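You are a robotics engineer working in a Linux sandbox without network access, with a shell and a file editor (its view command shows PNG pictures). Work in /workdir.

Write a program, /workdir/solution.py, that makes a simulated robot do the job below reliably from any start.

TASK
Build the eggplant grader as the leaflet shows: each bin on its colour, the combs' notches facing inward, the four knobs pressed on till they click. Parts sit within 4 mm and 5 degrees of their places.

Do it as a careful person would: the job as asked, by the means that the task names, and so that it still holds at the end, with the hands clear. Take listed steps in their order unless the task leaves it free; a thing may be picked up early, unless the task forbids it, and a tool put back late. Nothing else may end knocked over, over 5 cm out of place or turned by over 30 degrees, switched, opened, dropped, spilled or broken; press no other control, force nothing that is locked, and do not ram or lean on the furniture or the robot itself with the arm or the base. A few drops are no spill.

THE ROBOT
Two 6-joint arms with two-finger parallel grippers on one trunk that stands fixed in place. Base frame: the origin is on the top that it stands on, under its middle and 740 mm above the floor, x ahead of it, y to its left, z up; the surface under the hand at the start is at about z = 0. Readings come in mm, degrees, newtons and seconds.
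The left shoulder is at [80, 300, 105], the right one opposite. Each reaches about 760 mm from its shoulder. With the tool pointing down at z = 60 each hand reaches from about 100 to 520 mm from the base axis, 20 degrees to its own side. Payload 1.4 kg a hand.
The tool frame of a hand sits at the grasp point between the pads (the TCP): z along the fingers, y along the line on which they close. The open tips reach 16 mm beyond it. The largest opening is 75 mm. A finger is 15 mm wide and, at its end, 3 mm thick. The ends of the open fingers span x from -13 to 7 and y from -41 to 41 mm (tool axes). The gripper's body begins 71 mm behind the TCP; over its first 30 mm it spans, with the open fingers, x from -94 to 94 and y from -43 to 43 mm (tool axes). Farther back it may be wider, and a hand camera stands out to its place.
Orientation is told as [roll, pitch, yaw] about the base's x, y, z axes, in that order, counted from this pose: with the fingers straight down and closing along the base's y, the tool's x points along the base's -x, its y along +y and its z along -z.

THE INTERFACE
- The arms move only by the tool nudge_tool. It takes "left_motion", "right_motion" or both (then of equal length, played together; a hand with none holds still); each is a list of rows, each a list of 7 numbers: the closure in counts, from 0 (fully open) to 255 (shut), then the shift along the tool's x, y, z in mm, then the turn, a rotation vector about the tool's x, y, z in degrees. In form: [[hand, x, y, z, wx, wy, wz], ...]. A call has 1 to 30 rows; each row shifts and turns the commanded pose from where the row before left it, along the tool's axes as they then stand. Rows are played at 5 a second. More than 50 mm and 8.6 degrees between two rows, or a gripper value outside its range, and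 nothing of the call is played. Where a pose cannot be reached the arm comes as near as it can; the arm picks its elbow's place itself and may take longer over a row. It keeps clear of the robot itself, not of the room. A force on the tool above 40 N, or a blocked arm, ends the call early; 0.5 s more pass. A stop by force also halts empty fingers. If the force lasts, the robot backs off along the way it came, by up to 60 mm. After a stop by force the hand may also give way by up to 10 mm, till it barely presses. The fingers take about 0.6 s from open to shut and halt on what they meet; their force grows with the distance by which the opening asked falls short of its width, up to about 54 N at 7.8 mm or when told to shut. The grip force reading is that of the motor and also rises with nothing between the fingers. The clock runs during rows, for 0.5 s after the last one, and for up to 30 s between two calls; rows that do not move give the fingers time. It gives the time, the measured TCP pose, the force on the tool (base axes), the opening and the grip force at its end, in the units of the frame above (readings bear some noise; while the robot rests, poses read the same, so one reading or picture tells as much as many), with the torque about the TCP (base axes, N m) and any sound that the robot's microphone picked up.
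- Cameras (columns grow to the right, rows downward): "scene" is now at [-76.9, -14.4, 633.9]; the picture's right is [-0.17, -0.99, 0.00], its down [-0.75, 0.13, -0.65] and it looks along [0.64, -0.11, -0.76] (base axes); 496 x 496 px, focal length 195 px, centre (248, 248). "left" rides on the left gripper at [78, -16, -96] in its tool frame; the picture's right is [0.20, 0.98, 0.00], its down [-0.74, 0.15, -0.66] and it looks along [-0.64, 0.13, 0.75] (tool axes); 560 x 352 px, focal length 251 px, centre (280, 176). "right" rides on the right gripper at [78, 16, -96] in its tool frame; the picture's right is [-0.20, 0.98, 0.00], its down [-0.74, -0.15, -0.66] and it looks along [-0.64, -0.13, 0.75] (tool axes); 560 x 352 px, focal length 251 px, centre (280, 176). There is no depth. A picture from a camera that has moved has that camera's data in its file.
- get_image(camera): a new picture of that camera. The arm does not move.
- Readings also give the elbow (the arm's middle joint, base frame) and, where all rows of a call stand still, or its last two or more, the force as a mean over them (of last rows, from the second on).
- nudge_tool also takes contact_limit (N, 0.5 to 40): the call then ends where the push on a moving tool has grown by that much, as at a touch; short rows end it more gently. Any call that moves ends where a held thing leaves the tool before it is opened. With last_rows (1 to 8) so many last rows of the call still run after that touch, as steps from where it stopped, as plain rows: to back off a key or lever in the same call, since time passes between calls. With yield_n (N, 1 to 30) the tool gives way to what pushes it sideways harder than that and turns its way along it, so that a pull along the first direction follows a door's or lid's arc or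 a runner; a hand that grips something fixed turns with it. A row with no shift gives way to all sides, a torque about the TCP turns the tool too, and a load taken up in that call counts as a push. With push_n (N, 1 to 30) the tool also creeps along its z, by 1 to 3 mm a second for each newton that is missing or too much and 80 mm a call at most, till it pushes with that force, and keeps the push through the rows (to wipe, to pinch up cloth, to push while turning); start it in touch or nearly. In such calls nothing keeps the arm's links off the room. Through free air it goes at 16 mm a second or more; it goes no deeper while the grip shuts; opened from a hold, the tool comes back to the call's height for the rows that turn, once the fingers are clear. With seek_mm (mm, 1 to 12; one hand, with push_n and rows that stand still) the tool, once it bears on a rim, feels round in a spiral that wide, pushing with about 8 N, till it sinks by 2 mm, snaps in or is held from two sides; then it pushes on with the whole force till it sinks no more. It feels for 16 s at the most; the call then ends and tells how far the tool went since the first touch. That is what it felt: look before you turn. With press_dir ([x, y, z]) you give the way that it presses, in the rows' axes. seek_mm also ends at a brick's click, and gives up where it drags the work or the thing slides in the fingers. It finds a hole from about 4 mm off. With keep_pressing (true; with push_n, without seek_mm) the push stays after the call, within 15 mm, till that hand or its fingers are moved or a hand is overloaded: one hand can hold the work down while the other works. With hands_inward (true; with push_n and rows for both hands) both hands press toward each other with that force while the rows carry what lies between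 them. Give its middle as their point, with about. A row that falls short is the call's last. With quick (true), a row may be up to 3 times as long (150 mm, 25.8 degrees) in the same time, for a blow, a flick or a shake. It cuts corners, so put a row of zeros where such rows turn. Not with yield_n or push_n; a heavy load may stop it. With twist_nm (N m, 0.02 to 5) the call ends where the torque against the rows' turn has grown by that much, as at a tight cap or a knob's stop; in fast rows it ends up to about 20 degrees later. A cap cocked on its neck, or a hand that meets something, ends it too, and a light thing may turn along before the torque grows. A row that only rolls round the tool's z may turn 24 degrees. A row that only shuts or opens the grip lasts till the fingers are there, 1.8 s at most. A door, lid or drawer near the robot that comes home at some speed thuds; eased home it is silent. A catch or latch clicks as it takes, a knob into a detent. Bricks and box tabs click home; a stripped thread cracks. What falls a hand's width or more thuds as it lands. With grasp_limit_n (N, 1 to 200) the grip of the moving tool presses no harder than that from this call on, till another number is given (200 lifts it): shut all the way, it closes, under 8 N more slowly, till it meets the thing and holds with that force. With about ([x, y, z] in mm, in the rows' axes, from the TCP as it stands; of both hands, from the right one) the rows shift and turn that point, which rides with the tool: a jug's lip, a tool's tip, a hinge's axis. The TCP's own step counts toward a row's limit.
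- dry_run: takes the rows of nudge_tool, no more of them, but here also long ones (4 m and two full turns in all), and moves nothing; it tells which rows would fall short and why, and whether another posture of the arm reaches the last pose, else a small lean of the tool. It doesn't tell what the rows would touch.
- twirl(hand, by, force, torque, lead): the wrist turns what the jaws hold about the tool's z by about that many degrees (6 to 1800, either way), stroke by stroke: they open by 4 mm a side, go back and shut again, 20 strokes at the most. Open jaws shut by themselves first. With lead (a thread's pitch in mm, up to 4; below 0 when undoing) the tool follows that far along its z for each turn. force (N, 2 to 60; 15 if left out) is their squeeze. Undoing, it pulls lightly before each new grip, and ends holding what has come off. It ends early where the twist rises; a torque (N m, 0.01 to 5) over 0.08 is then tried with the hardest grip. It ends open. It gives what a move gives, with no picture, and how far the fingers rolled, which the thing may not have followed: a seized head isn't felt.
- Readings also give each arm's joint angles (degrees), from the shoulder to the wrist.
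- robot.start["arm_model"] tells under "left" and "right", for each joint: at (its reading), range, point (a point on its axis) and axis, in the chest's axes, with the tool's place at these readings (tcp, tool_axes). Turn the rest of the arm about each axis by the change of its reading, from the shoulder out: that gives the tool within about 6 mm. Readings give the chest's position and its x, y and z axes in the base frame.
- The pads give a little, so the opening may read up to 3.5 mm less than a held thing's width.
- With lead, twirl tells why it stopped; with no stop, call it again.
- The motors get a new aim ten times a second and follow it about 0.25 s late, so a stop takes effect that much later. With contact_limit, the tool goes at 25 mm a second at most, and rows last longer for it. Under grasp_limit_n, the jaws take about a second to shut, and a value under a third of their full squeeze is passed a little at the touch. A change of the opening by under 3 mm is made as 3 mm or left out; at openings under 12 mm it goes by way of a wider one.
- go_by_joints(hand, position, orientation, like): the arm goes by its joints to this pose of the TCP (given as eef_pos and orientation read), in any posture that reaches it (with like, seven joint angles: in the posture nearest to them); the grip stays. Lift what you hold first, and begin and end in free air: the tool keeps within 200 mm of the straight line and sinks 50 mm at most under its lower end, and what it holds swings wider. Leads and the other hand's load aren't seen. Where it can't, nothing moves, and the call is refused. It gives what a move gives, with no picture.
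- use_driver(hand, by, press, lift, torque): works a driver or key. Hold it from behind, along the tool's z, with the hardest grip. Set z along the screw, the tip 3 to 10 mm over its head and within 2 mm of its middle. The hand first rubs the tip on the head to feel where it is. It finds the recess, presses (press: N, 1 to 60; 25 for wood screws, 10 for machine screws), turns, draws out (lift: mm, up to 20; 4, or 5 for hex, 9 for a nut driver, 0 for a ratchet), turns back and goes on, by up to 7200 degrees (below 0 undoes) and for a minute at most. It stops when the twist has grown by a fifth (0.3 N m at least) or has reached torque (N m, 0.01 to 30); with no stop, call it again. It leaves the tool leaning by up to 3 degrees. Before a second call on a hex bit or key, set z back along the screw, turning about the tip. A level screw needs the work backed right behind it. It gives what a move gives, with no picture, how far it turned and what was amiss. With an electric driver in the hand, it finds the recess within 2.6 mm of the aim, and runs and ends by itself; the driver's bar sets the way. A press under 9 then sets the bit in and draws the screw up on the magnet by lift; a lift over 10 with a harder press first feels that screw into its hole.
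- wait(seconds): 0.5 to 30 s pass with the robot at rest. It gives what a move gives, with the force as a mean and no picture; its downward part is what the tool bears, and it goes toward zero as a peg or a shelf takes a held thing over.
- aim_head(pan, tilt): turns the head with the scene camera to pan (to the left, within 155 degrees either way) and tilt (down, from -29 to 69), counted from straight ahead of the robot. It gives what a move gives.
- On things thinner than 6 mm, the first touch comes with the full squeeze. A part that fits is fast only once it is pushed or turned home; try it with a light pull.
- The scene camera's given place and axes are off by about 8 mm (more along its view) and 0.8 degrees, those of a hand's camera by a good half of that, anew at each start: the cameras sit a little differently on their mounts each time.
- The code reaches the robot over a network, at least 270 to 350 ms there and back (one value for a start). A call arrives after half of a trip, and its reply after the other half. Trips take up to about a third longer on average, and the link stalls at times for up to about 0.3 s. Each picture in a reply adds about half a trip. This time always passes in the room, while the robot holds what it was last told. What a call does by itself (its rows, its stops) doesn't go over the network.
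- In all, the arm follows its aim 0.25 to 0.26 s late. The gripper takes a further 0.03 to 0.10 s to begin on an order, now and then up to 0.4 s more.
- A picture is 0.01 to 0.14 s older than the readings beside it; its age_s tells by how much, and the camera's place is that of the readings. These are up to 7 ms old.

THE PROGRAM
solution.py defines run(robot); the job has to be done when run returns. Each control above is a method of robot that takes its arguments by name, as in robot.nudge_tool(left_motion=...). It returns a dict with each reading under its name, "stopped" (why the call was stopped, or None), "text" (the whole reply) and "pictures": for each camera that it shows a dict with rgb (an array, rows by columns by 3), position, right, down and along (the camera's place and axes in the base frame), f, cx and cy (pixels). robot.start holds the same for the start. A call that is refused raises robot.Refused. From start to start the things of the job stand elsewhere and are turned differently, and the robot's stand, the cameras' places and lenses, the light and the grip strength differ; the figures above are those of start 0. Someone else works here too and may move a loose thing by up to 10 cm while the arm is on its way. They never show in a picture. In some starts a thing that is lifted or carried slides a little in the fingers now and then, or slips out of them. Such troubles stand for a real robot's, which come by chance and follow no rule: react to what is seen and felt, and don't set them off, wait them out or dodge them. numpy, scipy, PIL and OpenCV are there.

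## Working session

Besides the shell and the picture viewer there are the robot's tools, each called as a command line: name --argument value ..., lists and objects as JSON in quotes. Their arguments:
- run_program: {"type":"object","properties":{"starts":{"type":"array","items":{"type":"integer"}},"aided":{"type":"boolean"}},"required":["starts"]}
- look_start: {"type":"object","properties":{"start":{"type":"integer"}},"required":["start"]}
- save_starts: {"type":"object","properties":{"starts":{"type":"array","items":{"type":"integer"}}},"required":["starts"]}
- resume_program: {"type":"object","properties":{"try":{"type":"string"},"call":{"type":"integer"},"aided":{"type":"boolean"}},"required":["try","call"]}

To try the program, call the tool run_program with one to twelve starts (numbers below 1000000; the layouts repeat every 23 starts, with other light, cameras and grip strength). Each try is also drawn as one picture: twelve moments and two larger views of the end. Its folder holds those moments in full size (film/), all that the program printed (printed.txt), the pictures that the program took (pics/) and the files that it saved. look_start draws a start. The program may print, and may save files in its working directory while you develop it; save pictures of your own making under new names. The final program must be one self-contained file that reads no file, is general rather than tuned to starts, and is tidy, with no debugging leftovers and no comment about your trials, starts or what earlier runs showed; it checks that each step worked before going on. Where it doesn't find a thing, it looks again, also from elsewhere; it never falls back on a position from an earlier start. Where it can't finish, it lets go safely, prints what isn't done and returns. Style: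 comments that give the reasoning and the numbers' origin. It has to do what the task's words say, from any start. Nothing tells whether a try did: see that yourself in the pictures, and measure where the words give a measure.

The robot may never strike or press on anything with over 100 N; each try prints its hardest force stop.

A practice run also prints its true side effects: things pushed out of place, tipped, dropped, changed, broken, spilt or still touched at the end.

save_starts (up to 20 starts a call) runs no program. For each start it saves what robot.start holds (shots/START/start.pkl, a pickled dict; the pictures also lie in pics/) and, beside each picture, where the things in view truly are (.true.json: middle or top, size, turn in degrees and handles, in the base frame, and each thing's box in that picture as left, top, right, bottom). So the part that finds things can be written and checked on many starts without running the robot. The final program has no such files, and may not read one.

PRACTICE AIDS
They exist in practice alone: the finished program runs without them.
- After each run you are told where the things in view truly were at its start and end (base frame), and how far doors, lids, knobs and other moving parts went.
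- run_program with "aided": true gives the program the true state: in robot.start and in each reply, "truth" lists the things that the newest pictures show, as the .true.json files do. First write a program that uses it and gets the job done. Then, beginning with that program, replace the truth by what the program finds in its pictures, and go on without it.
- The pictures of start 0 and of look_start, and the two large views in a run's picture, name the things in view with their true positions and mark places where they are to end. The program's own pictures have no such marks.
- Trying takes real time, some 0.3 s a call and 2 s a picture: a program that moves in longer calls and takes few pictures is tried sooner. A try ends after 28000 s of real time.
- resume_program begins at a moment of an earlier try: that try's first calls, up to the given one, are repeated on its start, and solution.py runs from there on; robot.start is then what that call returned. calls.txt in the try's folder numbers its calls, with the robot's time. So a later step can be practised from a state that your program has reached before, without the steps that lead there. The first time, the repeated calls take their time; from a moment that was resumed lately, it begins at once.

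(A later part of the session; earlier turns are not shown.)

```bash
cd /workdir && cat dev/p85_fitter.py
```

```text
# ---------------------------------------------------------------------------
# Picking a part up and putting it into its seat
# ---------------------------------------------------------------------------

HELD_BACK = 3.0              # mm: a hand that stays so far above its aim has set its part on a rim


class Fitter:
    def __init__(self, world, planner, scout):
        self.world, self.planner, self.scout = world, planner, scout

    def install(self, part, seat):
        """Bring a part to its seat, or else a step nearer to it."""
        move = None
        try:
            for thing in [taker.root() for taker in seat.takers()[:1]] + [part]:
                if thing.missed:
                    self.scout.find_again(thing)
            move = self.planner.move(part, seat)
            if not move:
                part.forget()                      # it may not even be what it was taken for
                raise Mishap(f"no way to take the {part.name} to its place")
            if self.pick(part, move):
                self.put(part, move.arm, move.seat)
        except Mishap:
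            part.failures.append(move)
            raise

    def inspect(self, seats, votes=None):
        """Look the seats over till the pictures agree, and empty those whose part is not in place.

        votes: what earlier pictures told of each.  Where a click was heard, that tells it better than any.
        """
        def undecided(seat):
            return abs(sum(votes[seat])) < (2 if -1 in votes[seat] else 1)

        votes = {seat: (votes or {}).get(seat, []) for seat in seats if not seat.clicks}
        self.world.at_work = [seat.parent.root() for seat in seats[:1]]
        for seat in list(votes) * 3:
            eye = undecided(seat) and self.scout.look_at(apply(seat.pose(), seat.part.shape.hull()).mean(0), seat.part)
            for other in filter(undecided, votes) if eye else ():
                votes[other].append(self.world.verdict(eye, other.part, other))
        for seat in votes:
            if sum(votes[seat]) < 0:
                print(f"the {seat.part.name} is not in its place")
                seat.part.forget()
                seat.part = None
            else:
                seat.part.missed = False

    def free_hands(self):
        """Put down on the table what a hand still holds, or note that it is gone."""
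        for arm in self.world.arms:
            part = arm.held
            if part and arm.gripping():
                arm.lift = part.grips.weight
                arm.go(self.planner.way_out(arm, arm.pose(), 25), step=5, free=False)
                spot = self.planner.put_down_spot(arm)
                if not spot:
                    raise Mishap(f"no room to put the {part.name} down")
                self.put(part, arm, spot)
                part.forget()                      # it may not be the way up that it is believed to be
            elif part:
                part.forget()
                arm.held, arm.lift = None, 0.0
                arm.open_to(part.grips.wide)
                arm.go(self.planner.way_out(arm, arm.pose(), 25), free=False)

    def lower_and_let_go(self, arm):
        """The last resort for a held part: straight down till it touches something."""
        part = arm.held
        height = apply(part.pose(), part.shape.hull())[:, 2].min()
        arm.go(raised(arm.pose(), -height), step=5, free=False, contact_limit=6)
        arm.held, arm.lift = None, 0.0
        arm.open_to(part.grips.wide)
        arm.go(backed(arm.pose()), step=6, free=False)

    def pick(self, part, move):
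        """Take a part and lift it.  False if it turned out to lie elsewhere."""
        world, scout, arm, grips = self.world, self.scout, move.arm, part.grips
        world.at_work = [part]
        scout.rest(world.other(arm))
        arm.open_to(grips.wide)
        planned = part.pose()
        scout.travel(arm, arm.solve(backed(planned @ move.grasp)))
        for back in (22, 8):
            world.look(arm)
            shift, angle = gap(part.pose(), planned)
            if back > 8 and 0 < part.seen < 0.62 and not (part.parent or part.fallen):
                part.forget()                      # moved along its length, it still shows half of its edges
            if not part.found() or part.missed or shift > 12 or angle > 6 and part.period > 1:
                arm.go(backed(planned @ move.grasp), step=6, free=False)
                return False
            there = arm.go(backed(part.pose() @ move.grasp, back), step=6)
            if not there:
                break
        if not there or arm.settle(part.pose() @ move.grasp, 1.0) > 4:
            arm.go(backed(arm.pose()), step=6, free=False)
            raise Mishap(f"the hand does not get to the {part.name}")
        arm.open_to(0)
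        if not max(grips.width - 5, 0.8) < arm.width < grips.width + 2:
            arm.open_to(grips.wide)
            part.forget()
            arm.go(backed(arm.pose()), step=6)
            raise Mishap(f"the fingers missed the {part.name}")
        self._take_hold(arm, part, move)
        arm.lift = grips.weight
        arm.go(self.planner.way_out(arm, arm.pose(), 30), step=6, free=False)
        world.look(arm)
        return True

    def _take_hold(self, arm, part, move):
        """Believe that the part goes with the hand, squared up between the pads."""
        part.attach(arm, inv(move.alike))
        arm.held, arm.held_width, grasp, part.fallen = part, arm.width, move.alike @ move.grasp, False
        part.loosen([0.5, 3, 0.5, 2, 0.7, 2])

        def off(x):
            T = part.relative(x) @ grasp
            return np.r_[apply(T, PINCH * UP)[1] / 0.3, T[[0, 2], 1] / np.radians(0.7)]

        self.world.belief.require(off, part.block)

    def _tool_for(self, part, seat, miss):
        return seat.missed_by(miss) @ inv(part.relative())

    def _post_watcher(self, arm, part, seat, unlike=()):
        """Bring the other hand's camera to where it best shows what the arm's own cannot.  False if that fails."""
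        watcher = self.world.other(arm)
        now, sunk = arm.joints(), seat.stages()[0].sunk
        home = self._tool_for(part, seat, 0 * sunk)
        busy = [arm.balls()]
        for T in (home, backed(home)):
            with arm.imagined_at(np.where(np.isnan(arm.solve(T)), now, arm.solve(T))):
                busy.append(arm.balls())
        ends = apply(seat.pose(), seat.points()) + (seat.depth if len(seat.ends) == 1 else 0) * UP
        size = np.ptp(ends, axis=0).max()
        watcher.open_to(15)
        with arm.imagined_at(arm.solve(self._tool_for(part, seat, sunk + 3 * UP))):
            views = self.planner.best_views(watcher, [ends.mean(0), ends[0], ends[-1]], (135 + 0.2 * size, 260 + 0.4 * size),
                                            part, seat.ends, arm, unlike, others=np.concatenate(busy))
        return self.scout.visit(watcher, views)

    def put(self, part, arm, seat):
        world = self.world
        world.at_work = [part] + seat.takers()
        clicks = world.clicks
        for _ in range(2):
            eyes = self._approach(part, arm, seat)
            if self._insert(part, arm, seat, eyes[0]) and self._seat(part, arm, seat):
                break
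            arm.go(self.planner.way_out(arm, arm.pose(), seat.depth + 15), step=5, free=False)
            part.loosen(2 * SLIP)
        else:
            raise Mishap(f"the {part.name} does not go into its place")
        if seat.clicks and world.clicks == clicks:
            self._press(part, arm, seat)
        self._let_go(part, arm, seat)
        for eye in eyes[::-1]:
            world.look(eye)
        votes = [world.verdict(eye, part, seat) for eye in eyes if seat.parent and not seat.clicks]
        arm.go(self.planner.way_out(arm, arm.pose(), 0), free=False)
        seat.part = part
        if seat.parent:
            self.inspect([seat], {seat: votes})

    def _approach(self, part, arm, seat):
        """Bring the part close over its seat.  Gives the cameras that watch it, the better one first."""
        world = self.world
        above = self._tool_for(part, seat, seat.stages()[0].hover[:1] * [0, 0, 1])
        self.scout.travel(arm, arm.solve(self.planner.way_out(arm, above, 16)))
        world.look(arm)
        eyes = [arm]
        if not seat.roomy and self._post_watcher(arm, part, seat):
            eyes.insert(0, world.other(arm))
            blur = self.planner.blur(eyes[0], part, seat.ends)[:, 0, 0]
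            seat.ends = [seat.ends[k] for k in np.argsort(blur)]      # the end that shows better goes in first
            world.look(eyes[0])
        arm.go(self._tool_for(part, seat, seat.stages()[0].hover + 6 * UP), step=5)
        for eye in eyes[::-1]:
            world.look(eye)
        return eyes

    def _insert(self, part, arm, seat, eye):
        """Get each end of the part into its opening; false if that fails.

        The wrist is too soft to slide a part about on a rim, so one that lands there is lifted and aimed anew.
        """
        stages = seat.stages()
        hunts = [Hunt(stage.window) for stage in stages]
        end = 0
        for _ in range(9):
            stage, aside = stages[end], np.zeros((len(seat.ends), 3))
            aside[end:, :2] = hunts[end].aim()
            if end and seat.slide:
                arm.go(self._tool_for(part, seat, stage.hover + aside), step=2.5, free=False)
            else:
                self._hover(part, arm, seat, end, stage.hover + aside, eye)
            held_back = self._sink(part, arm, seat, end, stage.sunk + aside)
            self.world.look(eye)
            done = min(seat.ends_in(part.pose()), end if held_back else 2)
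            if not seat.parent or done == len(seat.ends) and not part.missed:
                return True
            if part.missed:
                return False
            done = min(done, len(stages) - 1)
            if done == end:
                hunts[end].failed((seat.miss(part.pose()) - stage.hover)[end, :2])
                # One camera tells little along its line of sight, so it is moved when the misses add up.
                if hunts[end].misses % 3 == 0 and not seat.roomy and self._post_watcher(arm, part, seat, eye.camera()[:3, 3]):
                    eye, hunts[end] = self.world.other(arm), Hunt(stage.window)
                    self.world.look(eye)
            end = done
        return False

    def _sink(self, part, arm, seat, end, miss):
        """Lower one end into its opening.  True if it is felt to rest on a pin's tip, which tells its height.

        The arm gives about 1 mm to the newton, so these few millimetres press only lightly.
        """
        def above_tip(x):
            return (part.pose(x) @ np.r_[seat.points()[end], 1] - seat.parent.pose(x) @ top)[2:3] / 0.6

        aim = self._tool_for(part, seat, miss)
        arm.go(aim, step=2.5, free=False)
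        self._touched(part, seat)
        if seat.roomy or seat.slide or arm.pose()[2, 3] - aim[2, 3] < HELD_BACK:
            return False
        top = seat.relative() @ np.r_[seat.points()[end] + seat.depth * UP, 1]
        if abs(seat.miss(part.pose())[end, 2] - seat.depth) < 4.5:
            arm.shake()
            self.world.belief.require(above_tip, uses(part, seat.parent))
        return True

    def _hover(self, part, arm, seat, end, miss, eye):
        """Hold one end right over its opening.  Friction stops the joints a little differently each time."""
        looked = False
        for count in range(14):
            off = (seat.miss(part.pose()) - miss)[end]
            if max(np.hypot(*off[:2] / seat.window), abs(off[2]) / 3) > 0.4 + 0.03 * count:
                arm.go(self._tool_for(part, seat, miss), step=4)
                looked = False
            elif looked or not seat.parent:
                return
            else:
                self.world.look(eye)
                looked = True

    def _touched(self, part, seat):
        part.loosen(PIVOT)
        for taker in seat.takers():
            taker.loosen(taker.give)

    def _seat(self, part, arm, seat):
        """Lower the part all the way, in the middle of its play.  False if the hand stays too high for that.

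        An end on a rim would keep the part's middle up by half the depth, however it turns in the fingers.
        """
        arm.go(self._tool_for(part, seat, np.zeros((1, 3))), step=3, free=False)
        if np.abs(seat.miss(part.pose())).max() > 1.5:
            arm.go(self._tool_for(part, seat, 2.5 * UP[None]), step=3)
        arm.lift = 0.0
        arm.go(self._tool_for(part, seat, np.zeros((1, 3))), step=3, free=False)
        if seat.miss(part.pose())[:, 2].mean() < max(0.38 * seat.depth, 3.8) or not seat.parent:
            return True
        arm.lift = part.grips.weight
        return False

    def _press(self, part, arm, seat):
        """Press ever harder till it clicks.  Friction takes a sixth, so the last step stays under the stop at 40 N."""
        clicks, home = self.world.clicks, self._tool_for(part, seat, np.zeros((1, 3)))
        for force in (16, 22, 28, 34, 39, 43):
            arm.lift = -force
            if not arm.go(home, free=False) or self.world.clicks > clicks:
                break
        arm.lift = 0.0
        arm.go(home, free=False)
        if self.world.clicks == clicks:
            raise Mishap(f"the {part.name} does not click")

    def _let_go(self, part, arm, seat):
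        arm.held = None
        arm.open_to(part.grips.loose)
        self._touched(part, seat)
        part.attach(seat.parent)
        part.loosen(spread(1.0, 1.5, 2.0, 0.5))          # it settles as the fingers open
        part.rests_at(seat.relative(), seat.window[0])
        if seat.falls:
            part.forget()
        arm.go(backed(arm.pose(), 30), step=6)
```

```bash
cd /workdir && cat dev/p70_plan.py
```

```text
# ---------------------------------------------------------------------------
# Planning: keeping clear, routes, views and grasps
# ---------------------------------------------------------------------------

FREE_AREA = ((-330, 665), (-580, 480))     # clear of the walls; so is the table around things that lie beyond
WALL_GAP = 38.0                            # mm: the table ends some 28 short of a wall, and things stand 10 within
TRAVEL_GAP = 15.0                          # mm: more than a moving arm strays from its path
REST = np.array([0.0, -33.0, 104.0, 63.0, 90.0, 0.0])      # the hand drawn in, 260 mm up
JOINT_WEIGHT = np.array([7.0, 7.0, 6.0, 3.5, 3.5, 2.0])    # about the mm that a degree moves the hand

Move = namedtuple("Move", "cost arm grasp alike seat")


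class Planner:
    def __init__(self, world):
        self.world, self.random = world, world.random
        self.area = np.array(FREE_AREA, float).T

    def clearance(self, arm, q, *args, **options):
        return self.gaps(arm, q, *args, **options).min(1)

    def gaps(self, arm, q, opening=None, ignore=(), floor=0.0, others=None):
        """For joint angles (n, 6): how far the arm and its load are from each obstacle, up to 30 mm.

        others: the balls of the other arm, if not as it stands.
        """
        world, q = self.world, np.reshape(q, (-1, 6))
        if len(q) > 200:
            return np.concatenate([self.gaps(arm, part, opening, ignore, floor, others)
                                   for part in np.array_split(q, len(q) // 200 + 1)])
        hand = hand_balls(arm.name, opening or arm.opening())
        if arm.held and arm.held not in ignore:
            load = apply(arm.held.relative(), arm.held.grips.outline)
            hand = np.r_[hand, np.c_[load, np.zeros(len(load))]]
        T, points, axes = arm.chain(q)
        links, in_hand = link_balls(points, axes), placed(T, hand)
        centres = np.concatenate([links[:, 2:, :3], in_hand], 1)
        radii = np.r_[link_balls(*chain(arm.name, REST)[1:])[2:, 3] + 8, hand[:, 3] + 4 * (hand[:, 3] > 0)]
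        bodies = [(t.shape, t.pose()) for t in world.known() if t.parent is not arm and t not in ignore]
        hulls = [apply(T, shape.hull()) for shape, T in bodies]
        for t in world.known():
            if t.confirmed and not t.parent and t.name != "leaflet":
                corners = apply(t.pose(), t.shape.hull())[:, :2]
                more = 10 if t.fallen else WALL_GAP                        # what has fallen may overhang the edge
                self.area = [np.minimum(self.area[0], corners.min(0) - more), np.maximum(self.area[1], corners.max(0) + more)]
        inside = np.minimum(centres[..., :2] - self.area[0], self.area[1] - centres[..., :2]).min(-1)
        drawn_in = np.linalg.norm(centres[..., :2] - ARM_AXIS[arm.name][:2], axis=2) < 260
        inside[drawn_in & (centres[..., 2] > 220)] = 99.0                  # where the arm swings at rest
        above = centres[..., 2] - floor * (np.arange(len(radii)) > 2)      # the upper arm cannot rise
        gaps = [(above - radii).min(1), (inside - radii).min(1)]
        for (shape, T), hull in zip(bodies, hulls):
            low, high = hull.min(0), hull.max(0)
            near = np.nonzero(centres[..., 2] - radii < high[2] + 30)
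            some, reach = centres[near], radii[near[1]] + 30
            rows = ((some[:, :2] > low[:2] - reach[:, None]) & (some[:, :2] < high[:2] + reach[:, None])).all(1)
            gaps.append(np.full(len(q), 30.0))
            np.minimum.at(gaps[-1], near[0][rows], shape.distance(apply(inv(T), some[rows]), reach[rows]) - reach[rows] + 30)
        own = np.linalg.norm(in_hand[:, ::3, None] - links[:, None, :6, :3], axis=3) - hand[::3, 3, None] - links[:, None, :6, 3]
        body = np.minimum(own.min((1, 2), initial=99) - 5, (world.stand.distance(centres, radii + 55) - radii).min(1))
        # The robot keeps clear of itself by a coarser model, which begins to refuse poses some 20 mm out.
        body = np.maximum(body - 20, np.minimum(body, 2 + body / 10))
        others = world.other(arm).balls() if others is None else others
        others = others[(others[:, 3] > 0) | (np.arange(len(others)) % 4 == 0)]
        rows = (radii > 0) | (np.arange(len(radii)) % 4 == 0)
        apart = cdist(centres[:, rows].reshape(-1, 3), others[:, :3]) - others[:, 3]
        apart = apart.min(1).reshape(len(q), rows.sum()) - radii[rows]
        return np.minimum(np.stack(gaps + [body, apart.min(1) - 10], 1), 30.0)

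    # --- routes

    def route(self, arm, goal, floor):
        """Corners of a path in joint space that keeps clear, or None.  It may begin and end in a tight spot."""
        start = arm.joints()
        ends = fk(arm.name, [start, goal])[:, :3, 3]
        tight = np.minimum(self.gaps(arm, [start, goal], floor=floor) - 2, TRAVEL_GAP / 2)
        if self.clearance(arm, goal, floor=-10) < 0:
            return None

        def free(q):
            far = cdist(fk(arm.name, q)[:, :3, 3], ends)
            return self.gaps(arm, q, floor=floor) >= np.minimum(TRAVEL_GAP, (tight + 0.2 * far[..., None]).min(1))

        def passable(a, b):
            q = np.linspace(a, b, int(sweep(arm.name, a, b) / 9) + 3)
            return free(q[2::5]).all() and free(q).all()

        if passable(start, goal):
            return [goal]
        for count, width in ((60, 1.0), (250, 2.0)):
            nodes = start + self.random.uniform(-0.4, 1.4, (count, 1)).clip(0, 1) * (goal - start)
            nodes[:, 1:4] += self.random.uniform(0, 0.9, (count, 1)) * (REST - nodes)[:, 1:4]
            nodes += width * self.random.normal(size=(count, 6)) * [4, 4, 4, 6, 6, 8]
            nodes = nodes[joint_room(nodes) > 2]
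            nodes = np.r_[[start, goal], nodes[self.clearance(arm, nodes, floor=floor) > TRAVEL_GAP + 5]]
            lengths = cdist(nodes * JOINT_WEIGHT, nodes * JOINT_WEIGHT) + 60
            lengths[0, 1] = lengths[1, 0] = np.inf
            checked = set()
            for _ in range(count):                 # only the edges of the shortest path so far are checked
                before, path = dijkstra(lengths, indices=0, return_predecessors=True)[1], [1]
                while before[path[0]] >= 0:
                    path.insert(0, before[path[0]])
                if len(path) == 1:
                    break
                for a, b in zip(path, path[1:]):
                    if (a, b) not in checked and not passable(nodes[a], nodes[b]):
                        lengths[a, b] = lengths[b, a] = np.inf
                        break
                    checked.add((a, b))
                else:
                    return list(nodes[path[1:]])
        return None

    def way_out(self, arm, T, least):
        """The tool pose straight above T, by least or more, from which the arm can best travel."""
        heights = least + np.arange(0, 90, 10.0)
        q = arm.solve(np.array([raised(T, height) for height in heights]))
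        count = max(int(np.cumprod(joint_room(q) > 1).sum()), 1)
        room = self.clearance(arm, np.nan_to_num(q[:count]))
        return raised(T, heights[np.argmax(np.minimum(room, TRAVEL_GAP + 3) - 0.02 * heights[:count])])

    # --- views

    def _clear_ones(self, arm, q, **options):
        q = q[(joint_room(q) > 4) & (np.abs(q[:, 0]) < 100)]
        return q[self.clearance(arm, q, **options) >= TRAVEL_GAP + 5] if len(q) else q

    def views(self, arm, target, distances, unlike=(), **options):
        """Joint angles, in the clear, at which the target lies in the picture's free half, beyond the fingers.

        unlike: places of cameras from which these have to be well apart, as seen from the target.
        """
        count, picture = 5000, arm.picture
        pixels = self.random.uniform([picture.centre[0] - 110, 50], [picture.centre[0] + 110, 130], (count, 2))
        cameras = np.tile(np.eye(4), (count, 1, 1))
        cameras[:, :3, :3] = Rotation.from_quat(self.random.normal(size=(count, 4))).as_matrix()
        sight = np.einsum("nij,nj->ni", cameras[:, :3, :3], unit(picture.rays(pixels)))
        cameras[:, :3, 3] = target - sight * self.random.uniform(*distances, (count, 1))
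        new = (sight @ unit(target - np.reshape(unlike, (-1, 3))).T < np.cos(np.radians(32))).all(1)
        return self._clear_ones(arm, arm.solve(cameras[new & (sight[:, 2] < -0.1)] @ inv(arm.lens())), **options)

    def blur(self, eye, thing, ends):
        """For each (point, other thing): how unsure a picture leaves the point's place on the other (3 x 3)."""
        world = self.world
        outline = world.outline(eye, [thing] + list({other for _, other in ends if other}))
        known = np.diag(spread(4, 4, 3, 3) ** -2)
        well_inside = eye.picture.inside(outline.pixels, 25)      # the view will not be just as planned

        def unsure(what, frame):
            rows = (outline.body == world.numbers([what])[0]) & well_inside
            return np.linalg.inv(outline.information(rows, frame) + known)[:3, :3]

        frames = [inv(eye.camera()) @ pose(apply(thing.pose(), point)) for point, _ in ends]
        return np.array([unsure(thing, frame) + (unsure(other, frame) if other else 0)
                         for frame, (_, other) in zip(frames, ends)])

    def best_views(self, arm, targets, distances, thing, ends, besides=None, unlike=(), **options):
        """Views of these targets; first those that add most to what the camera besides shows of the ends."""
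        given = np.linalg.inv(self.blur(besides, thing, ends)) if besides else 0

        def rated(q):
            with arm.imagined_at(q):
                unsure = np.linalg.inv(np.linalg.inv(self.blur(arm, thing, ends)) + given)
            way = np.linalg.norm((q - arm.joints()) * JOINT_WEIGHT)
            return np.einsum("nii,i->", unsure, [1, 1, 0.4]) * (1 + way / 1500), tuple(q)

        views = np.concatenate([self.views(arm, target, distances, unlike, **options) for target in targets])
        best = sorted(map(rated, self.random.permutation(views)[:50 if besides else 30]))
        for width in (5.0, 3.0) if besides and best else ():
            near = np.repeat([q for _, q in best[:3]], 20, axis=0) + self.random.normal(0, width, (20 * len(best[:3]), 6))
            best = sorted(best + list(map(rated, self.random.permutation(self._clear_ones(arm, near, **options))[:18])))
        return [np.array(q) for _, q in best]

    # --- grasps

    def _strain(self, arm, tools, lift):
        """A cost for working at these tool poses, by the nearness of joint stops; infinite if out of reach.

        The fingers have to point downward, and one that lies under the part is a last resort.
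        """
        room = np.min([joint_room(arm.solve(T)) for T in (tools, backed(tools), raised(tools, lift))], 0)
        costs = 2 * ramp(room, 18, 3) ** 2 + 12 * (np.abs(tools[:, 2, 1]) > 0.75)
        return np.where((room > 3) & (tools[:, 2, 2] < -0.48), costs, np.inf)

    def _crowding(self, arm, tools, part, opening, failures=()):
        """A cost for the nearness of other things to the hand, at these poses and on the way there.

        Each time that no Move was found, the fingers may crowd the neighbours more.
        """
        least = max(2.0 - 2 * failures.count(None), -4.0)
        q = arm.solve(np.array([backed(tools, back) for back in (0, 20, BACK_OFF)]))
        with self.world.other(arm).imagined_at(REST):
            others = self.world.other(arm).balls()[:3]
        room = self.clearance(arm, q, opening, [part], floor=-8, others=others).reshape(3, -1).min(0)
        balls = hand_balls(arm.name, opening)
        lowest = (placed(tools, balls)[..., 2] - 1.2 * balls[:, 3]).min(1)
        return np.where((room > least) & (lowest > 0.5), 2 * ramp(room, 9, 2) + 3 * np.maximum(2 - room, 0), np.inf)

    def _taking(self, arm, part, T):
        """Costs of the grasps for a part at T, the things around left aside."""
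        return part.grips.costs + self._strain(arm, T @ part.grips.poses, 35)

    def _costs(self, arm, part, taking, seat):
        """Costs [alike, grasp] of putting a part into a seat, added to those of taking it."""
        there = seat.pose() @ part.grips.alike[:, None] @ part.grips.poses
        # A rod that was taken from one side and is put down from the other has its fingers askew.
        costs = taking + (there[..., 2, 1] / 0.6) ** 2
        costs[np.isfinite(costs)] += self._strain(arm, there[np.isfinite(costs)], seat.lift)
        return costs

    def ease(self, part, T, seat):
        return min(self._costs(arm, part, self._taking(arm, part, T), seat).min() for arm in self.world.arms)

    def direct(self, part, T, seat, failures=()):
        """The cheapest Move that takes a part from T to a seat in one grasp, or None.  It avoids grasps that have failed."""
        grips, moves = part.grips, []
        for arm in self.world.arms:
            costs = self._costs(arm, part, self._taking(arm, part, T), seat)
            for grasp in (failed.grasp for failed in failures if failed and failed.arm is arm):
                costs += 3 * np.exp(-np.linalg.norm(grips.poses[:, :3, :3] - grasp[:3, :3], axis=(1, 2)) ** 2 / 0.2)
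            usable = np.argsort(costs.min(0))[:min(np.isfinite(costs.min(0)).sum(), 250)]
            if not len(usable):
                continue
            costs = costs[:, usable] + self._crowding(arm, T @ grips.poses[usable], part, grips.wide, failures)
            best = np.argsort(costs, axis=None)[:min(np.isfinite(costs).sum(), 250)]
            if not len(best):
                continue
            alike, grasp = np.unravel_index(best, costs.shape)
            there = seat.pose() @ grips.alike[alike] @ grips.poses[usable[grasp]]
            total = costs[alike, grasp] + self._crowding(arm, there, part, grips.loose)
            k = total.argmin()
            if np.isfinite(total[k]):
                moves.append(Move(total[k], arm, grips.poses[usable[grasp[k]]], grips.alike[alike[k]], seat))
        return min(moves, key=lambda move: move.cost, default=None)

    def free_spots(self, part, count):
        """Seats for a part on the table, with room around."""
        world, height = self.world, -part.shape.low[2]
        spots = np.array([flat(*v, height) for v in self.random.uniform([110, -480, 0], [540, 380, 360], (count, 3))])
        points = placed(spots, part.grips.outline)
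        room = np.min([shape.distance(apply(inv(T), points), 40).min(1) for shape, T in
                       [(t.shape, t.pose()) for t in world.known() if t is not part] + [(world.stand, np.eye(4))]], 0)
        room = np.minimum(room, (np.array(FREE_AREA)[:, 1] - 30 - points[..., :2]).min((1, 2)))
        return [Seat([part], None, T, 0.0, [((0, 0, 0), None)], (12.0, 12.0))
                for T in spots[(room > 25) & (points[..., 0].min(1) > 40)]]

    def put_down_spot(self, arm):
        """The nearest good Seat on the table for what the arm holds, or None.  It need not be upright there."""
        part, spots, costs = arm.held, [], []
        grasp, balls = inv(part.relative()), hand_balls(arm.name, part.grips.loose)
        for spot in self.free_spots(part, 1500):
            tilt = self.random.choice([0, 25, 60, 90, 120]) if part.topples else 0
            drop = max(1.5 - placed(spot.tilted(tilt, 0).T @ grasp, balls)[:, 2].min(), 0)      # the hand may reach below it
            spots.append(spot.tilted(tilt, drop))
            costs.append(tilt / 45 + drop / 3)
        tools = np.reshape([spot.T for spot in spots], (-1, 4, 4)) @ grasp
        costs = costs + self._strain(arm, tools, 35) + np.linalg.norm(tools[:, :3, 3] - arm.pose()[:3, 3], axis=1) / 200
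        return next((spots[k] for k in np.argsort(costs)[:60] if np.isfinite(costs[k])
                     and np.isfinite(self._crowding(arm, tools[[k]], part, part.grips.loose))), None)

    def tip(self, part):
        """A Move that rolls a toppled part past its point of balance (45 degrees) and lets it fall on its foot,
        or else one that lays it on its side where that can be done.  The hand leans by 75 degrees at the most."""
        T, options, takings = part.pose(), [], {}
        for arm in self.world.arms:
            costs = takings[arm] = self._taking(arm, part, T)
            tools = T @ part.grips.poses[np.isfinite(costs)]
            if len(tools):
                costs[np.isfinite(costs)] += self._crowding(arm, tools, part, part.grips.wide, part.failures)
        for spot in self.free_spots(part, 8000 // len(part.grips.alike)):
            tilt, drop = self.random.uniform([10, 1], [36, 10])
            tipped, laid = spot.tilted(tilt, drop), spot.tilted(90 + (T[2, 2] < -0.7) * tilt, drop / 2)
            for seat, later in ((tipped, 0), (laid, 6 + self.ease(part, spot.tilted(90, 0).T, tipped))):
                now = min(self._costs(arm, part, taking, seat).min() for arm, taking in takings.items())
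                options.append((now + later + tilt / 15 + drop / 3, seat))
        options.sort(key=lambda pair: pair[0])
        moves = (self.direct(part, T, seat, part.failures) for cost, seat in options[:200] if np.isfinite(cost))
        return next(filter(None, moves), None)

    def move(self, part, seat):
        """The next Move toward a seat: there, or to a spot on the table from which it can be taken anew."""
        if part.toppled():
            return self.tip(part)
        T = part.pose()
        best = self.direct(part, T, seat, part.failures)
        if best and best.cost < 6:
            return best

        def promise(spot):
            return self.ease(part, T, spot) + self.ease(part, spot.pose(), seat)

        spots = self.free_spots(part, 3000 if len(part.grips.alike) < 3 else 100)
        for hope, k in sorted((promise(spot), k) for k, spot in enumerate(spots))[:12]:
            if best and hope + 4 > best.cost:
                break
            first, second = self.direct(part, T, spots[k], part.failures), self.direct(part, spots[k].pose(), seat)
            if first and second and (not best or first.cost + second.cost + 4 < best.cost):
                best = first._replace(cost=first.cost + second.cost + 4)
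        return best
```

```bash
cd /workdir && cat dev/p60_world.py
```

```text
# ---------------------------------------------------------------------------
# The world: looking at things and finding them
# ---------------------------------------------------------------------------

TABLE_AREA = ((0, 760), (-720, 580))       # where things are searched for
FARTHEST = 650.0                           # from an arm's axis: beyond that no hand gets down to the table
FOUND_SCORE = 0.42                         # of a search; a plain view scores 0.7 and more
GOOD_SHARE = 0.55                          # of a thing's edges; a plain view shows 0.7 and more
CLOSE_VIEW = 0.6                           # pixels a mm
ASTRAY = spread(3, 3, 3, 2)                # how far off its seat a part lies that has caught on the rim


class World:
    def __init__(self, robot):
        self.robot = robot
        self.belief = Belief()
        self.head = Head(self.belief, robot.start)
        self.arms = [Arm(robot, self.belief, hand, self.note) for hand in HANDS]
        self.things = []
        self.at_work = []                  # the things that the step under way depends on
        self.decoys = []                   # (name, place) of what looked like a thing but was not
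        self.clicks = 0                    # how many have been heard
        self.stand = stand_shape()
        self.random = np.random.default_rng(0)

    def add(self, kind, *args, **options):
        self.things.append(kind(self.belief, *args, **options))
        return self.things[-1]

    def note(self, reply):
        self.clicks += bool(re.search("heard.*(snap|click)", reply["text"]))
        for arm in self.arms:
            arm.note(reply)

    def other(self, arm):
        return self.arms[arm is self.arms[0]]

    def known(self):
        return [thing for thing in self.things if thing.found()]

    def family(self, thing):
        return [thing] + [t for child in self.things if child.parent is thing for t in self.family(child)]

    def save(self):
        return self.belief.x.copy(), self.belief.P.copy(), [(t.parent, t.anchor, t.viewpoints) for t in self.things]

    def restore(self, saved):
        self.belief.x, self.belief.P = saved[0].copy(), saved[1].copy()
        for thing, state in zip(self.things, saved[2]):
            thing.parent, thing.anchor, thing.viewpoints = state

    # --- what a camera should see

    def _owners(self):
        return self.known() + self.arms

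    def _shapes(self):
        return [t.shape for t in self.known()] + [gripper_shape(arm.opening()) for arm in self.arms] + [self.stand]

    def _poses(self):
        return np.array([owner.pose() for owner in self._owners()] + [np.eye(4)])

    def bodies(self, eye):
        """All that is known, as (shape, pose in the camera)."""
        return list(zip(self._shapes(), inv(eye.camera()) @ self._poses()))

    def blinds(self, eye):
        """The balls of the arms (up to the hands' bodies) that hide things from a camera, in its axes."""
        balls = np.concatenate([arm.balls()[:LINK_BALLS + 7 * (arm is not eye)] for arm in self.arms])
        balls[:, :3] = apply(inv(eye.camera()), balls[:, :3])
        return balls[np.linalg.norm(balls[:, :3], axis=1) > balls[:, 3] + 10]

    def numbers(self, things):
        owners = self._owners()
        return [owners.index(t) for t in things]

    def outline(self, eye, things):
        return Outline(eye.picture, self.bodies(eye), self.numbers(things), self.blinds(eye))

    def magnification(self, eye, T):
        """Pixels a mm for a thing at T."""
        return eye.picture.f / np.linalg.norm(eye.camera()[:3, 3] - T[:3, 3])

    def _viewpoint(self, eye, thing):
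        return (inv(thing.pose()) @ eye.camera())[:3, 3]

    def _novelty(self, eye, thing):
        """Pictures from the same side err alike, so each further one is worth less."""
        here = self._viewpoint(eye, thing)
        return 1 / (1 + sum(np.linalg.norm(here - there) < 25 for there in thing.viewpoints[-12:])) ** 0.8

    # --- measuring

    def snap(self, eye):
        eye.note_picture(Picture(self.robot.get_image(camera=eye.name)["pictures"][eye.name]))

    def measure(self, eye, things, blur=12.0, guess=None):
        """Fit things to the eye's picture and believe it.  Gives support(things), as of a Fit.

        guess(place, size) may tell where the fit begins; place(w) is the first thing's pose in the camera.
        """
        belief, wanted, poses = self.belief, self.numbers(things), self._poses()
        moving = list(things) + [eye] * (eye in self.arms)

        def place(x):
            poses[self.numbers(moving)] = [owner.pose(x) for owner in moving]
            return inv(eye.camera(x)) @ poses

        before = place(belief.x)
        D = belief.directions(lambda x: np.concatenate([difference(*pair) for pair in
                                                        zip(place(x)[wanted], before[wanted])]), uses(eye, *things))
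        w = guess(lambda v: place(belief.x + D @ v)[wanted[0]], D.shape[1]) if guess else np.zeros(D.shape[1])
        worth = np.zeros(len(poses))
        worth[wanted] = [1.0 if thing is eye else self._novelty(eye, thing) for thing in things]
        fit = Fit(eye.picture, self._shapes(), worth, self.blinds(eye), lambda v: place(belief.x + D @ v), w, blur)
        belief.take(D, fit.w, fit.cov)
        return lambda some=things: fit.support(self.numbers(some))

    def best_of(self, attempts, least, enough=0.85):
        """Make attempts, each from the present belief, and keep the one that gives the most.

        Gives that much.  If it is no more than least, the belief stays as it was.
        """
        saved = best = self.save()
        most = 0.0
        for attempt in attempts:
            value = attempt()
            if value > max(most, least):
                best = self.save()
            most = max(most, value)
            self.restore(saved)
            if most > enough:
                break
        self.restore(best)
        return most

    def sight_fingers(self, arm):
        """Learn from the fingers in a picture how the hand's camera sits on its mount."""
        def attempt():
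            return self.measure(arm, [arm], 8.0, lambda _, size: 0.9 * self.random.normal(size=size))()[1]

        self.snap(arm)
        return self.best_of([attempt] * 8, GOOD_SHARE) > GOOD_SHARE

    def align(self, eye, thing):
        """Measure a thing that may lie far from where the picture should show it.  Gives its share."""
        def attempt():
            count, share = self.measure(eye, family, 6.0, lambda place, size: best_guess(
                eye.picture, self._marks(thing), place, size, self.random))()
            return share * (count >= 10)

        family = self.family(thing)
        return self.best_of([attempt] * 3, GOOD_SHARE, 0.7)

    def look(self, eye):
        self.snap(eye)
        self.study(eye)

    def study(self, eye):
        """Learn from the eye's picture about all things in it, and notice those that have moved."""
        known = self.known()
        if not known:
            return
        counts = np.bincount(self.outline(eye, known).body, minlength=len(known))
        for thing in known:
            thing.seen = 0.0
        things = [t for t, count in zip(known, counts) if count >= 10]
        if not things:
            return
        saved = self.save()
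        support = self.measure(eye, things)
        if support()[1] < GOOD_SHARE:              # perhaps it is the camera that is elsewhere
            first = self.save()
            self.restore(saved)
            eye.shake(4)
            shaken, second = self.save(), self.measure(eye, things)
            if second()[1] > support()[1] + 0.1:
                support, saved = second, shaken
            else:
                self.restore(first)
        shares = {t: support([t]) for t in things}
        doubtful = [t for t in things if shares[t][1] < GOOD_SHARE]
        if doubtful:
            self.restore(saved)
            if len(doubtful) < len(things):
                self.measure(eye, [t for t in things if t not in doubtful])
        for thing in things:
            count, share = shares[thing]
            close = self.magnification(eye, thing.pose()) > CLOSE_VIEW
            if thing in doubtful and thing in self.at_work and count >= 10 and close:
                share = self._look_closer(eye, thing)
            thing.seen = share * (share > 0.45 and count >= 10)
            thing.missed = share < 0.3 and count >= 20 and close or thing.missed and not thing.seen
            if thing.seen:
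                thing.viewpoints.append(self._viewpoint(eye, thing))

    def _look_closer(self, eye, thing):
        """Try whether a thing has slipped or been moved.  Gives the share of its edges found."""
        def loosened(what, unsure):
            what.loosen(unsure)
            return self.measure(eye, self.family(what))()[1] - 0.12

        def searched():
            return self.find(eye, root, reach=150) - 0.15

        root = thing.root()
        attempts = [lambda: self.measure(eye, [thing])()[1]]
        if thing.parent:
            attempts.append(lambda: loosened(thing, 5 * SLIP if thing.parent in self.arms else spread(4, 3, 2, 2)))
        if not root.parent:
            attempts.append(lambda: loosened(root, spread(5, 0, 0, 3)))
        if not isinstance(root, Part):             # a part may lie on something, which one picture does not tell
            attempts.append(searched)
        return self.best_of(attempts, 0.4, GOOD_SHARE)

    # --- searching

    def _marks(self, thing):
        """The marks of a thing and of what lies on it, in its axes."""
        marks = [(paint, heights, *np.array(pair, float)) for paint, heights, *pair in thing.shape.marks]
        return marks + [(paint, heights, *apply(child.relative(), pair)) for child in self.things
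                        if child.parent is thing for paint, heights, *pair in self._marks(child)]

    def _hidden(self, eye, family):
        """Gives hidden(paint, height): the pixels where other things may hide or mimic such a mark."""
        picture, to_camera = eye.picture, inv(eye.camera())
        robot = np.zeros((picture.height, picture.width), np.uint8)
        for ball in self.blinds(eye):
            if ball[2] > ball[3] / 2:
                cv2.fillConvexPoly(robot, picture.silhouette(ball[:3] + ball[3] * BALL_CORNERS), 1)
        owners = self.known() + [None] * 3
        solids = [(owner, paint, apply(T, corners))
                  for owner, shape, T in zip(owners, self._shapes(), self._poses()) if owner not in family
                  for corners, paint in zip(shape.corners, shape.paints)]

        def hidden(paint, height):
            mask = robot.copy()
            for owner, other, corners in solids:
                if owner is None or TONE[other] == TONE[PAINT[paint]] or corners[:, 2].max() > height + 15:
                    seen = apply(to_camera, corners)
                    if seen[:, 2].max() > 10:
                        cv2.fillConvexPoly(mask, picture.silhouette(seen), 1)
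            return cv2.dilate(mask, np.ones((5, 5), np.uint8)) > 0

        return hidden

    def candidates(self, eye, thing, reach=None):
        """Search the eye's picture for a thing on the table, with what lies on it: [(score, pose)]."""
        height = -thing.shape.low[2]
        marks = [(paint, heights, on + height * UP, beside + height * UP) for paint, heights, on, beside in self._marks(thing)]
        area = [(c - reach, c + reach) for c in thing.pose()[:2, 3]] if reach else TABLE_AREA
        peaks = search(eye.picture, eye.camera(), marks, self._hidden(eye, self.family(thing)), area,
                       thing.grain, thing.period)

        def doubt(x, y):
            return 0.2 * sum(name == thing.name and np.hypot(x - at[0], y - at[1]) < 40 for name, at in self.decoys)

        return [(score - doubt(x, y), flat(x, y, yaw, height)) for score, x, y, yaw in peaks
                if min(np.hypot(x - axis[0], y - axis[1]) for axis in ARM_AXIS.values()) < FARTHEST]

    def find(self, eye, thing, reach=None, least=0.5):
        """Search for a thing, and believe the best place.  Gives the share of its edges there, or 0.

        A place is rated by the mean of that share and the search's score, which has to exceed least.
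        """
        def attempt(score, T):
            thing.put(None, T, spread(15, 0.1, 0.05, 6))
            blur = max(2.0, 1.5 * thing.grain * self.magnification(eye, T))
            count, share = self.measure(eye, self.family(thing), blur)()
            rating = (score + share) / 2 * (count >= 8 and share > 0.5)
            shares[rating] = share
            return rating

        shares = {}
        peaks = [peak for peak in self.candidates(eye, thing, reach) if peak[0] > max(FOUND_SCORE, 2 * least - 0.9)]
        rating = self.best_of([partial(attempt, *peak) for peak in peaks], least, 0.8)
        if rating <= least:
            return 0.0
        thing.seen, thing.missed = shares[rating], False
        return thing.seen

    def verify(self, eye, thing):
        """Whether the eye's picture shows a thing well and whole enough to be sure of it, at or near its place."""
        family = self.family(thing)
        ends = apply(inv(eye.camera()) @ thing.pose(), thing.shape.hull()[::2])
        if self.magnification(eye, thing.pose()) < CLOSE_VIEW or eye.picture.inside(eye.picture.project(ends)).mean() < 0.5:
            return False

        def as_believed():
            count, share = self.measure(eye, family)()
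            return share * (count >= 10)

        attempts = [as_believed, lambda: self.find(eye, thing, reach=80) - 0.03]
        return self.best_of(attempts, thing.proof, max(thing.proof, 0.75)) > thing.proof

    def verdict(self, eye, part, seat):
        """What the eye's picture tells of a part that is believed in its seat: 1 for, -1 against, 0 too little.

        It is against if the part's edges are not there, or fit clearly better outside the seat.
        """
        def loose(guess):
            part.loosen(ASTRAY)
            return self.measure(eye, [part], 5.0 if guess else 12.0, guess)()[1]

        def anywhere(_, size):
            return 0.8 * self.random.normal(size=size)

        if self.magnification(eye, part.pose()) < CLOSE_VIEW or len(self.outline(eye, [part]).body) < 45:
            return 0
        saved = self.save()
        seated = self.measure(eye, [part], 4.0)()[1]
        self.restore(saved)
        best = self.best_of([partial(loose, guess) for guess in (None, anywhere, anywhere)], seated + 0.12)
        fits = seat.holds(part.pose())
        self.restore(saved)
        return -1 if not fits or max(seated, best) < 0.35 else int(max(seated, best) > GOOD_SHARE)
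```

```bash
cd /workdir && cat dev/x_stress.py dev/t_twin.py dev/ed.py dev/x_all.py; cat st.sh kl.sh lg.sh
```

```text
# the whole job, with parts let fall on purpose (practice of the recovery)
CHANCE = {'bin': 0.03, 'comb': 0.03, 'rod': 0.1, 'bar': 0.4, 'knob': 0.55}
def run(robot):
    job = begin(robot)
    w, scout, planner, fitter = job.world, job.scout, job.planner, job.fitter
    rnd = np.random.default_rng(int(time.time() * 1000) % 100000)
    approach, done = fitter._approach, set()
    def dropping(part, arm, seat):
        if part in done or rnd.random() > CHANCE[part.name.split()[-1]]:
            done.add(part)
            return approach(part, arm, seat)
        done.add(part)
        if rnd.random() < (0.7 if 'comb' in part.name else 0.3):
            how = 'lift'
            arm.held = None; arm.open_to(part.grips.wide)
        else:
            above = fitter._tool_for(part, seat, np.array([[0, 0, seat.depth + 2.0]]))
            corners = planner.route(arm, arm.solve(planner.way_out(arm, above, 16)), scout.floor()) or [arm.joints()]
            share = rnd.uniform(0.1, 0.25 if 'comb' in part.name else 0.7); how = 'travel %.2f' % share
            end = arm.joints() + share * (corners[0] - arm.joints())
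            count = max(int(sweep(arm.name, arm.joints(), end) / 25), 1) + 3
            n, row = [0], arm._row
            def late(step=np.eye(4)):
                n[0] += 1
                if n[0] >= count - 2: arm.closure = int(round(255 * (1 - part.grips.wide / FULL_OPENING)))
                return row(step)
            arm._row, arm.held = late, None
            arm._follow(np.linspace(arm.joints(), end, count + 1)[1:])
            del arm._row
        arm.held = part; arm.held_width = 999
        log('DROP', part.name, how, part.pose()[:3, 3])
        raise Mishap('dropped the %s (%s)' % (part.name, how))
    fitter._approach = dropping
    try:
        job.prepare(); checkpoint(w)
        job.build()
        job.leave()
        print('DONE', job.left_over(), end=' ')
    except Exception:
        print(traceback.format_exc()[-200:]); log(traceback.format_exc())
    save_events()
    print('calls', DBG['calls'], 'pics', DBG['n'], 'clicks', w.clicks, '%.0fs' % (time.time() - DBG['t0']))
exec(open('/workdir/dev/load.py').read())
def twins(colour):
    c=pose(COMB_TOP[colour]/2*UP)
    return [c@pose(R=rot(a,d))@inv(c) for a,d in (('z',0),('z',180),('x',180),('y',180))]
if sys.argv[1]=='flat':
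    G=[];rng=np.random.default_rng(0);guess=None
    for n in range(81,97):
        j,eye=snap('31_92',n);w=j.world;part=j.combs[1];last=flat(290,126,-82,30);part.forget();shape=part.shape
        faces=np.array([np.eye(3)]+[rot('z',y)@rot('y',-90) for y in (0,180)]);faces=rot('z',yaw_of(last))@faces
        G=G[-4:]+[Glimpse(w,eye,shape)]
        if len(G)<2: continue
        centres=np.array([290,126,0])+45*rng.standard_t(3,(30000,3))
        T,s=best_pose(G,shape,faces,np.r_[[last if guess is None else guess]*20,lying(shape,faces,centres,rng)],rng)
        e=np.array([[g.evidence(T@V) for g in G] for V in twins('white')]).sum(1);T=guess=T@twins('white')[e.argmax()]
        print(n,'%.2f'%s,apply(T,shape.middle()).round(),'x',T[:3,0].round(1),'z',T[:3,2].round(1),np.sort(e)[::-1].round(1))
else:
    rng=np.random.default_rng(0);out={'green':[],'white':[]}
    for r in sys.argv[1:]:
        for n in range(14,100,2):
            j,eye=snap(r,n);w=j.world
            if eye is w.head: continue
            for part in j.combs:
                if not part.found() or part.parent in w.arms: continue
                T=part.pose();c=apply(inv(eye.camera()),part.middle())
                if not (150<np.linalg.norm(c)<380 and c[2]>0 and eye.picture.inside(eye.picture.project(c),40)): continue
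                st=w.save();part.forget();g=Glimpse(w,eye,part.shape);w.restore(st)
                T=T@twist(rng.normal(size=6)*[.7,.7,.7,.3,.3,.3])
                e=[g.evidence(T@V) for V in twins(part.colour)[:2]];out[part.colour].append(e[0]-e[1])
    for k,v in out.items(): print(k,len(v),np.percentile(v,[0,5,10,25,50,75]).round(1))
def sub(f, a, b, n=1):
    f = f if '/' in f else __import__('glob').glob('/workdir/dev/%s*.py' % f)[0]
    s = open(f).read()
    assert s.count(a) >= 1, (f, a)
    open(f, 'w').write(s.replace(a, b) if n == 0 else s.replace(a, b, n))
def cut(f, start, end, new):
    f = __import__('glob').glob('/workdir/dev/%s*.py' % f)[0]
    s = open(f).read(); a = s.index(start); b = s.index(end, a) if end else len(s)
    open(f, 'w').write(s[:a] + new + s[b:])
RESUME = None
def run(robot):
    job = begin(robot, RESUME)
    log('T0', time.time())
    try:
        if not RESUME:
            job.prepare()
            checkpoint(job.world)
        else:
            fill = job.fill
            def fill_rest(seats):
                for seat in seats:
                    for part in seat.parts:
                        if not seat.part and part not in DBG.setdefault('taken', []) and part.parent is seat.parent and seat.holds(part.pose()):
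                            seat.part = part; DBG['taken'].append(part)
                fill(seats)
            job.fill = fill_rest
        job.build()
        job.leave()
        print('DONE', job.left_over(), end=' ')
    except Exception:
        print(traceback.format_exc()[-300:]); log(traceback.format_exc())
    save_events()
    print('calls', DBG['calls'], 'pics', DBG['n'], 'clicks', job.world.clicks, '%.0fs' % (time.time() - DBG['t0']))
#!/bin/bash
# st.sh RUN : mishaps and odd calls of every start of a run
for d in /workdir/runs/$(printf %03d $1)_start*; do echo "== ${d##*/} $(tail -1 $d/printed.txt | cut -c1-80)"; grep -E "MISHAP|CALL|Error|False\]|False,|AGAINST" $d/log.txt | grep -v "heard: snap$" | sed -E 's/ +/ /g; s/ [0-9]+s\]/]/; s/look (left|right|scene) .* MISSED/MISSED/' | awk '{k=$0; sub(/^\[[^]]*\]/,"",k); if (k!=p) print; p=k}' | cut -c1-${3:-170} | head -${2:-12}; done
#!/bin/bash
# kl.sh RUN START from-call lines : outline of the log
awk -F'[][ ]' -v c=$3 '$2>=c' /workdir/runs/$(printf %03d $1)_start$2/log.txt | grep -E "INSTALL|MISHAP|DROP|LOCATED|AGAINST|CALL| move |guess|held width${5:+|$5}" | sed -E 's/ +/ /g; s/\[ /[/g; s/ \]/]/g; s/ [0-9]+s\]/]/; s/ \| est-true.*//' | cut -c1-130 | head -$4
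#!/bin/bash
# lg.sh run from-pattern [max lines] : compact log
f=$(ls -d /workdir/runs/$(printf %03d ${1%%_*})_start${2})/log.txt; shift; shift
sed -n "/${1:-.}/,\$p" $f | grep -Ev "${3:-look|route}" | sed -E 's/ +/ /g; s/\[ /[/g; s/ \]/]/g; s/ [0-9]+s\]/]/; s/True //' | cut -c1-${4:-150} | head -${2:-100}
```

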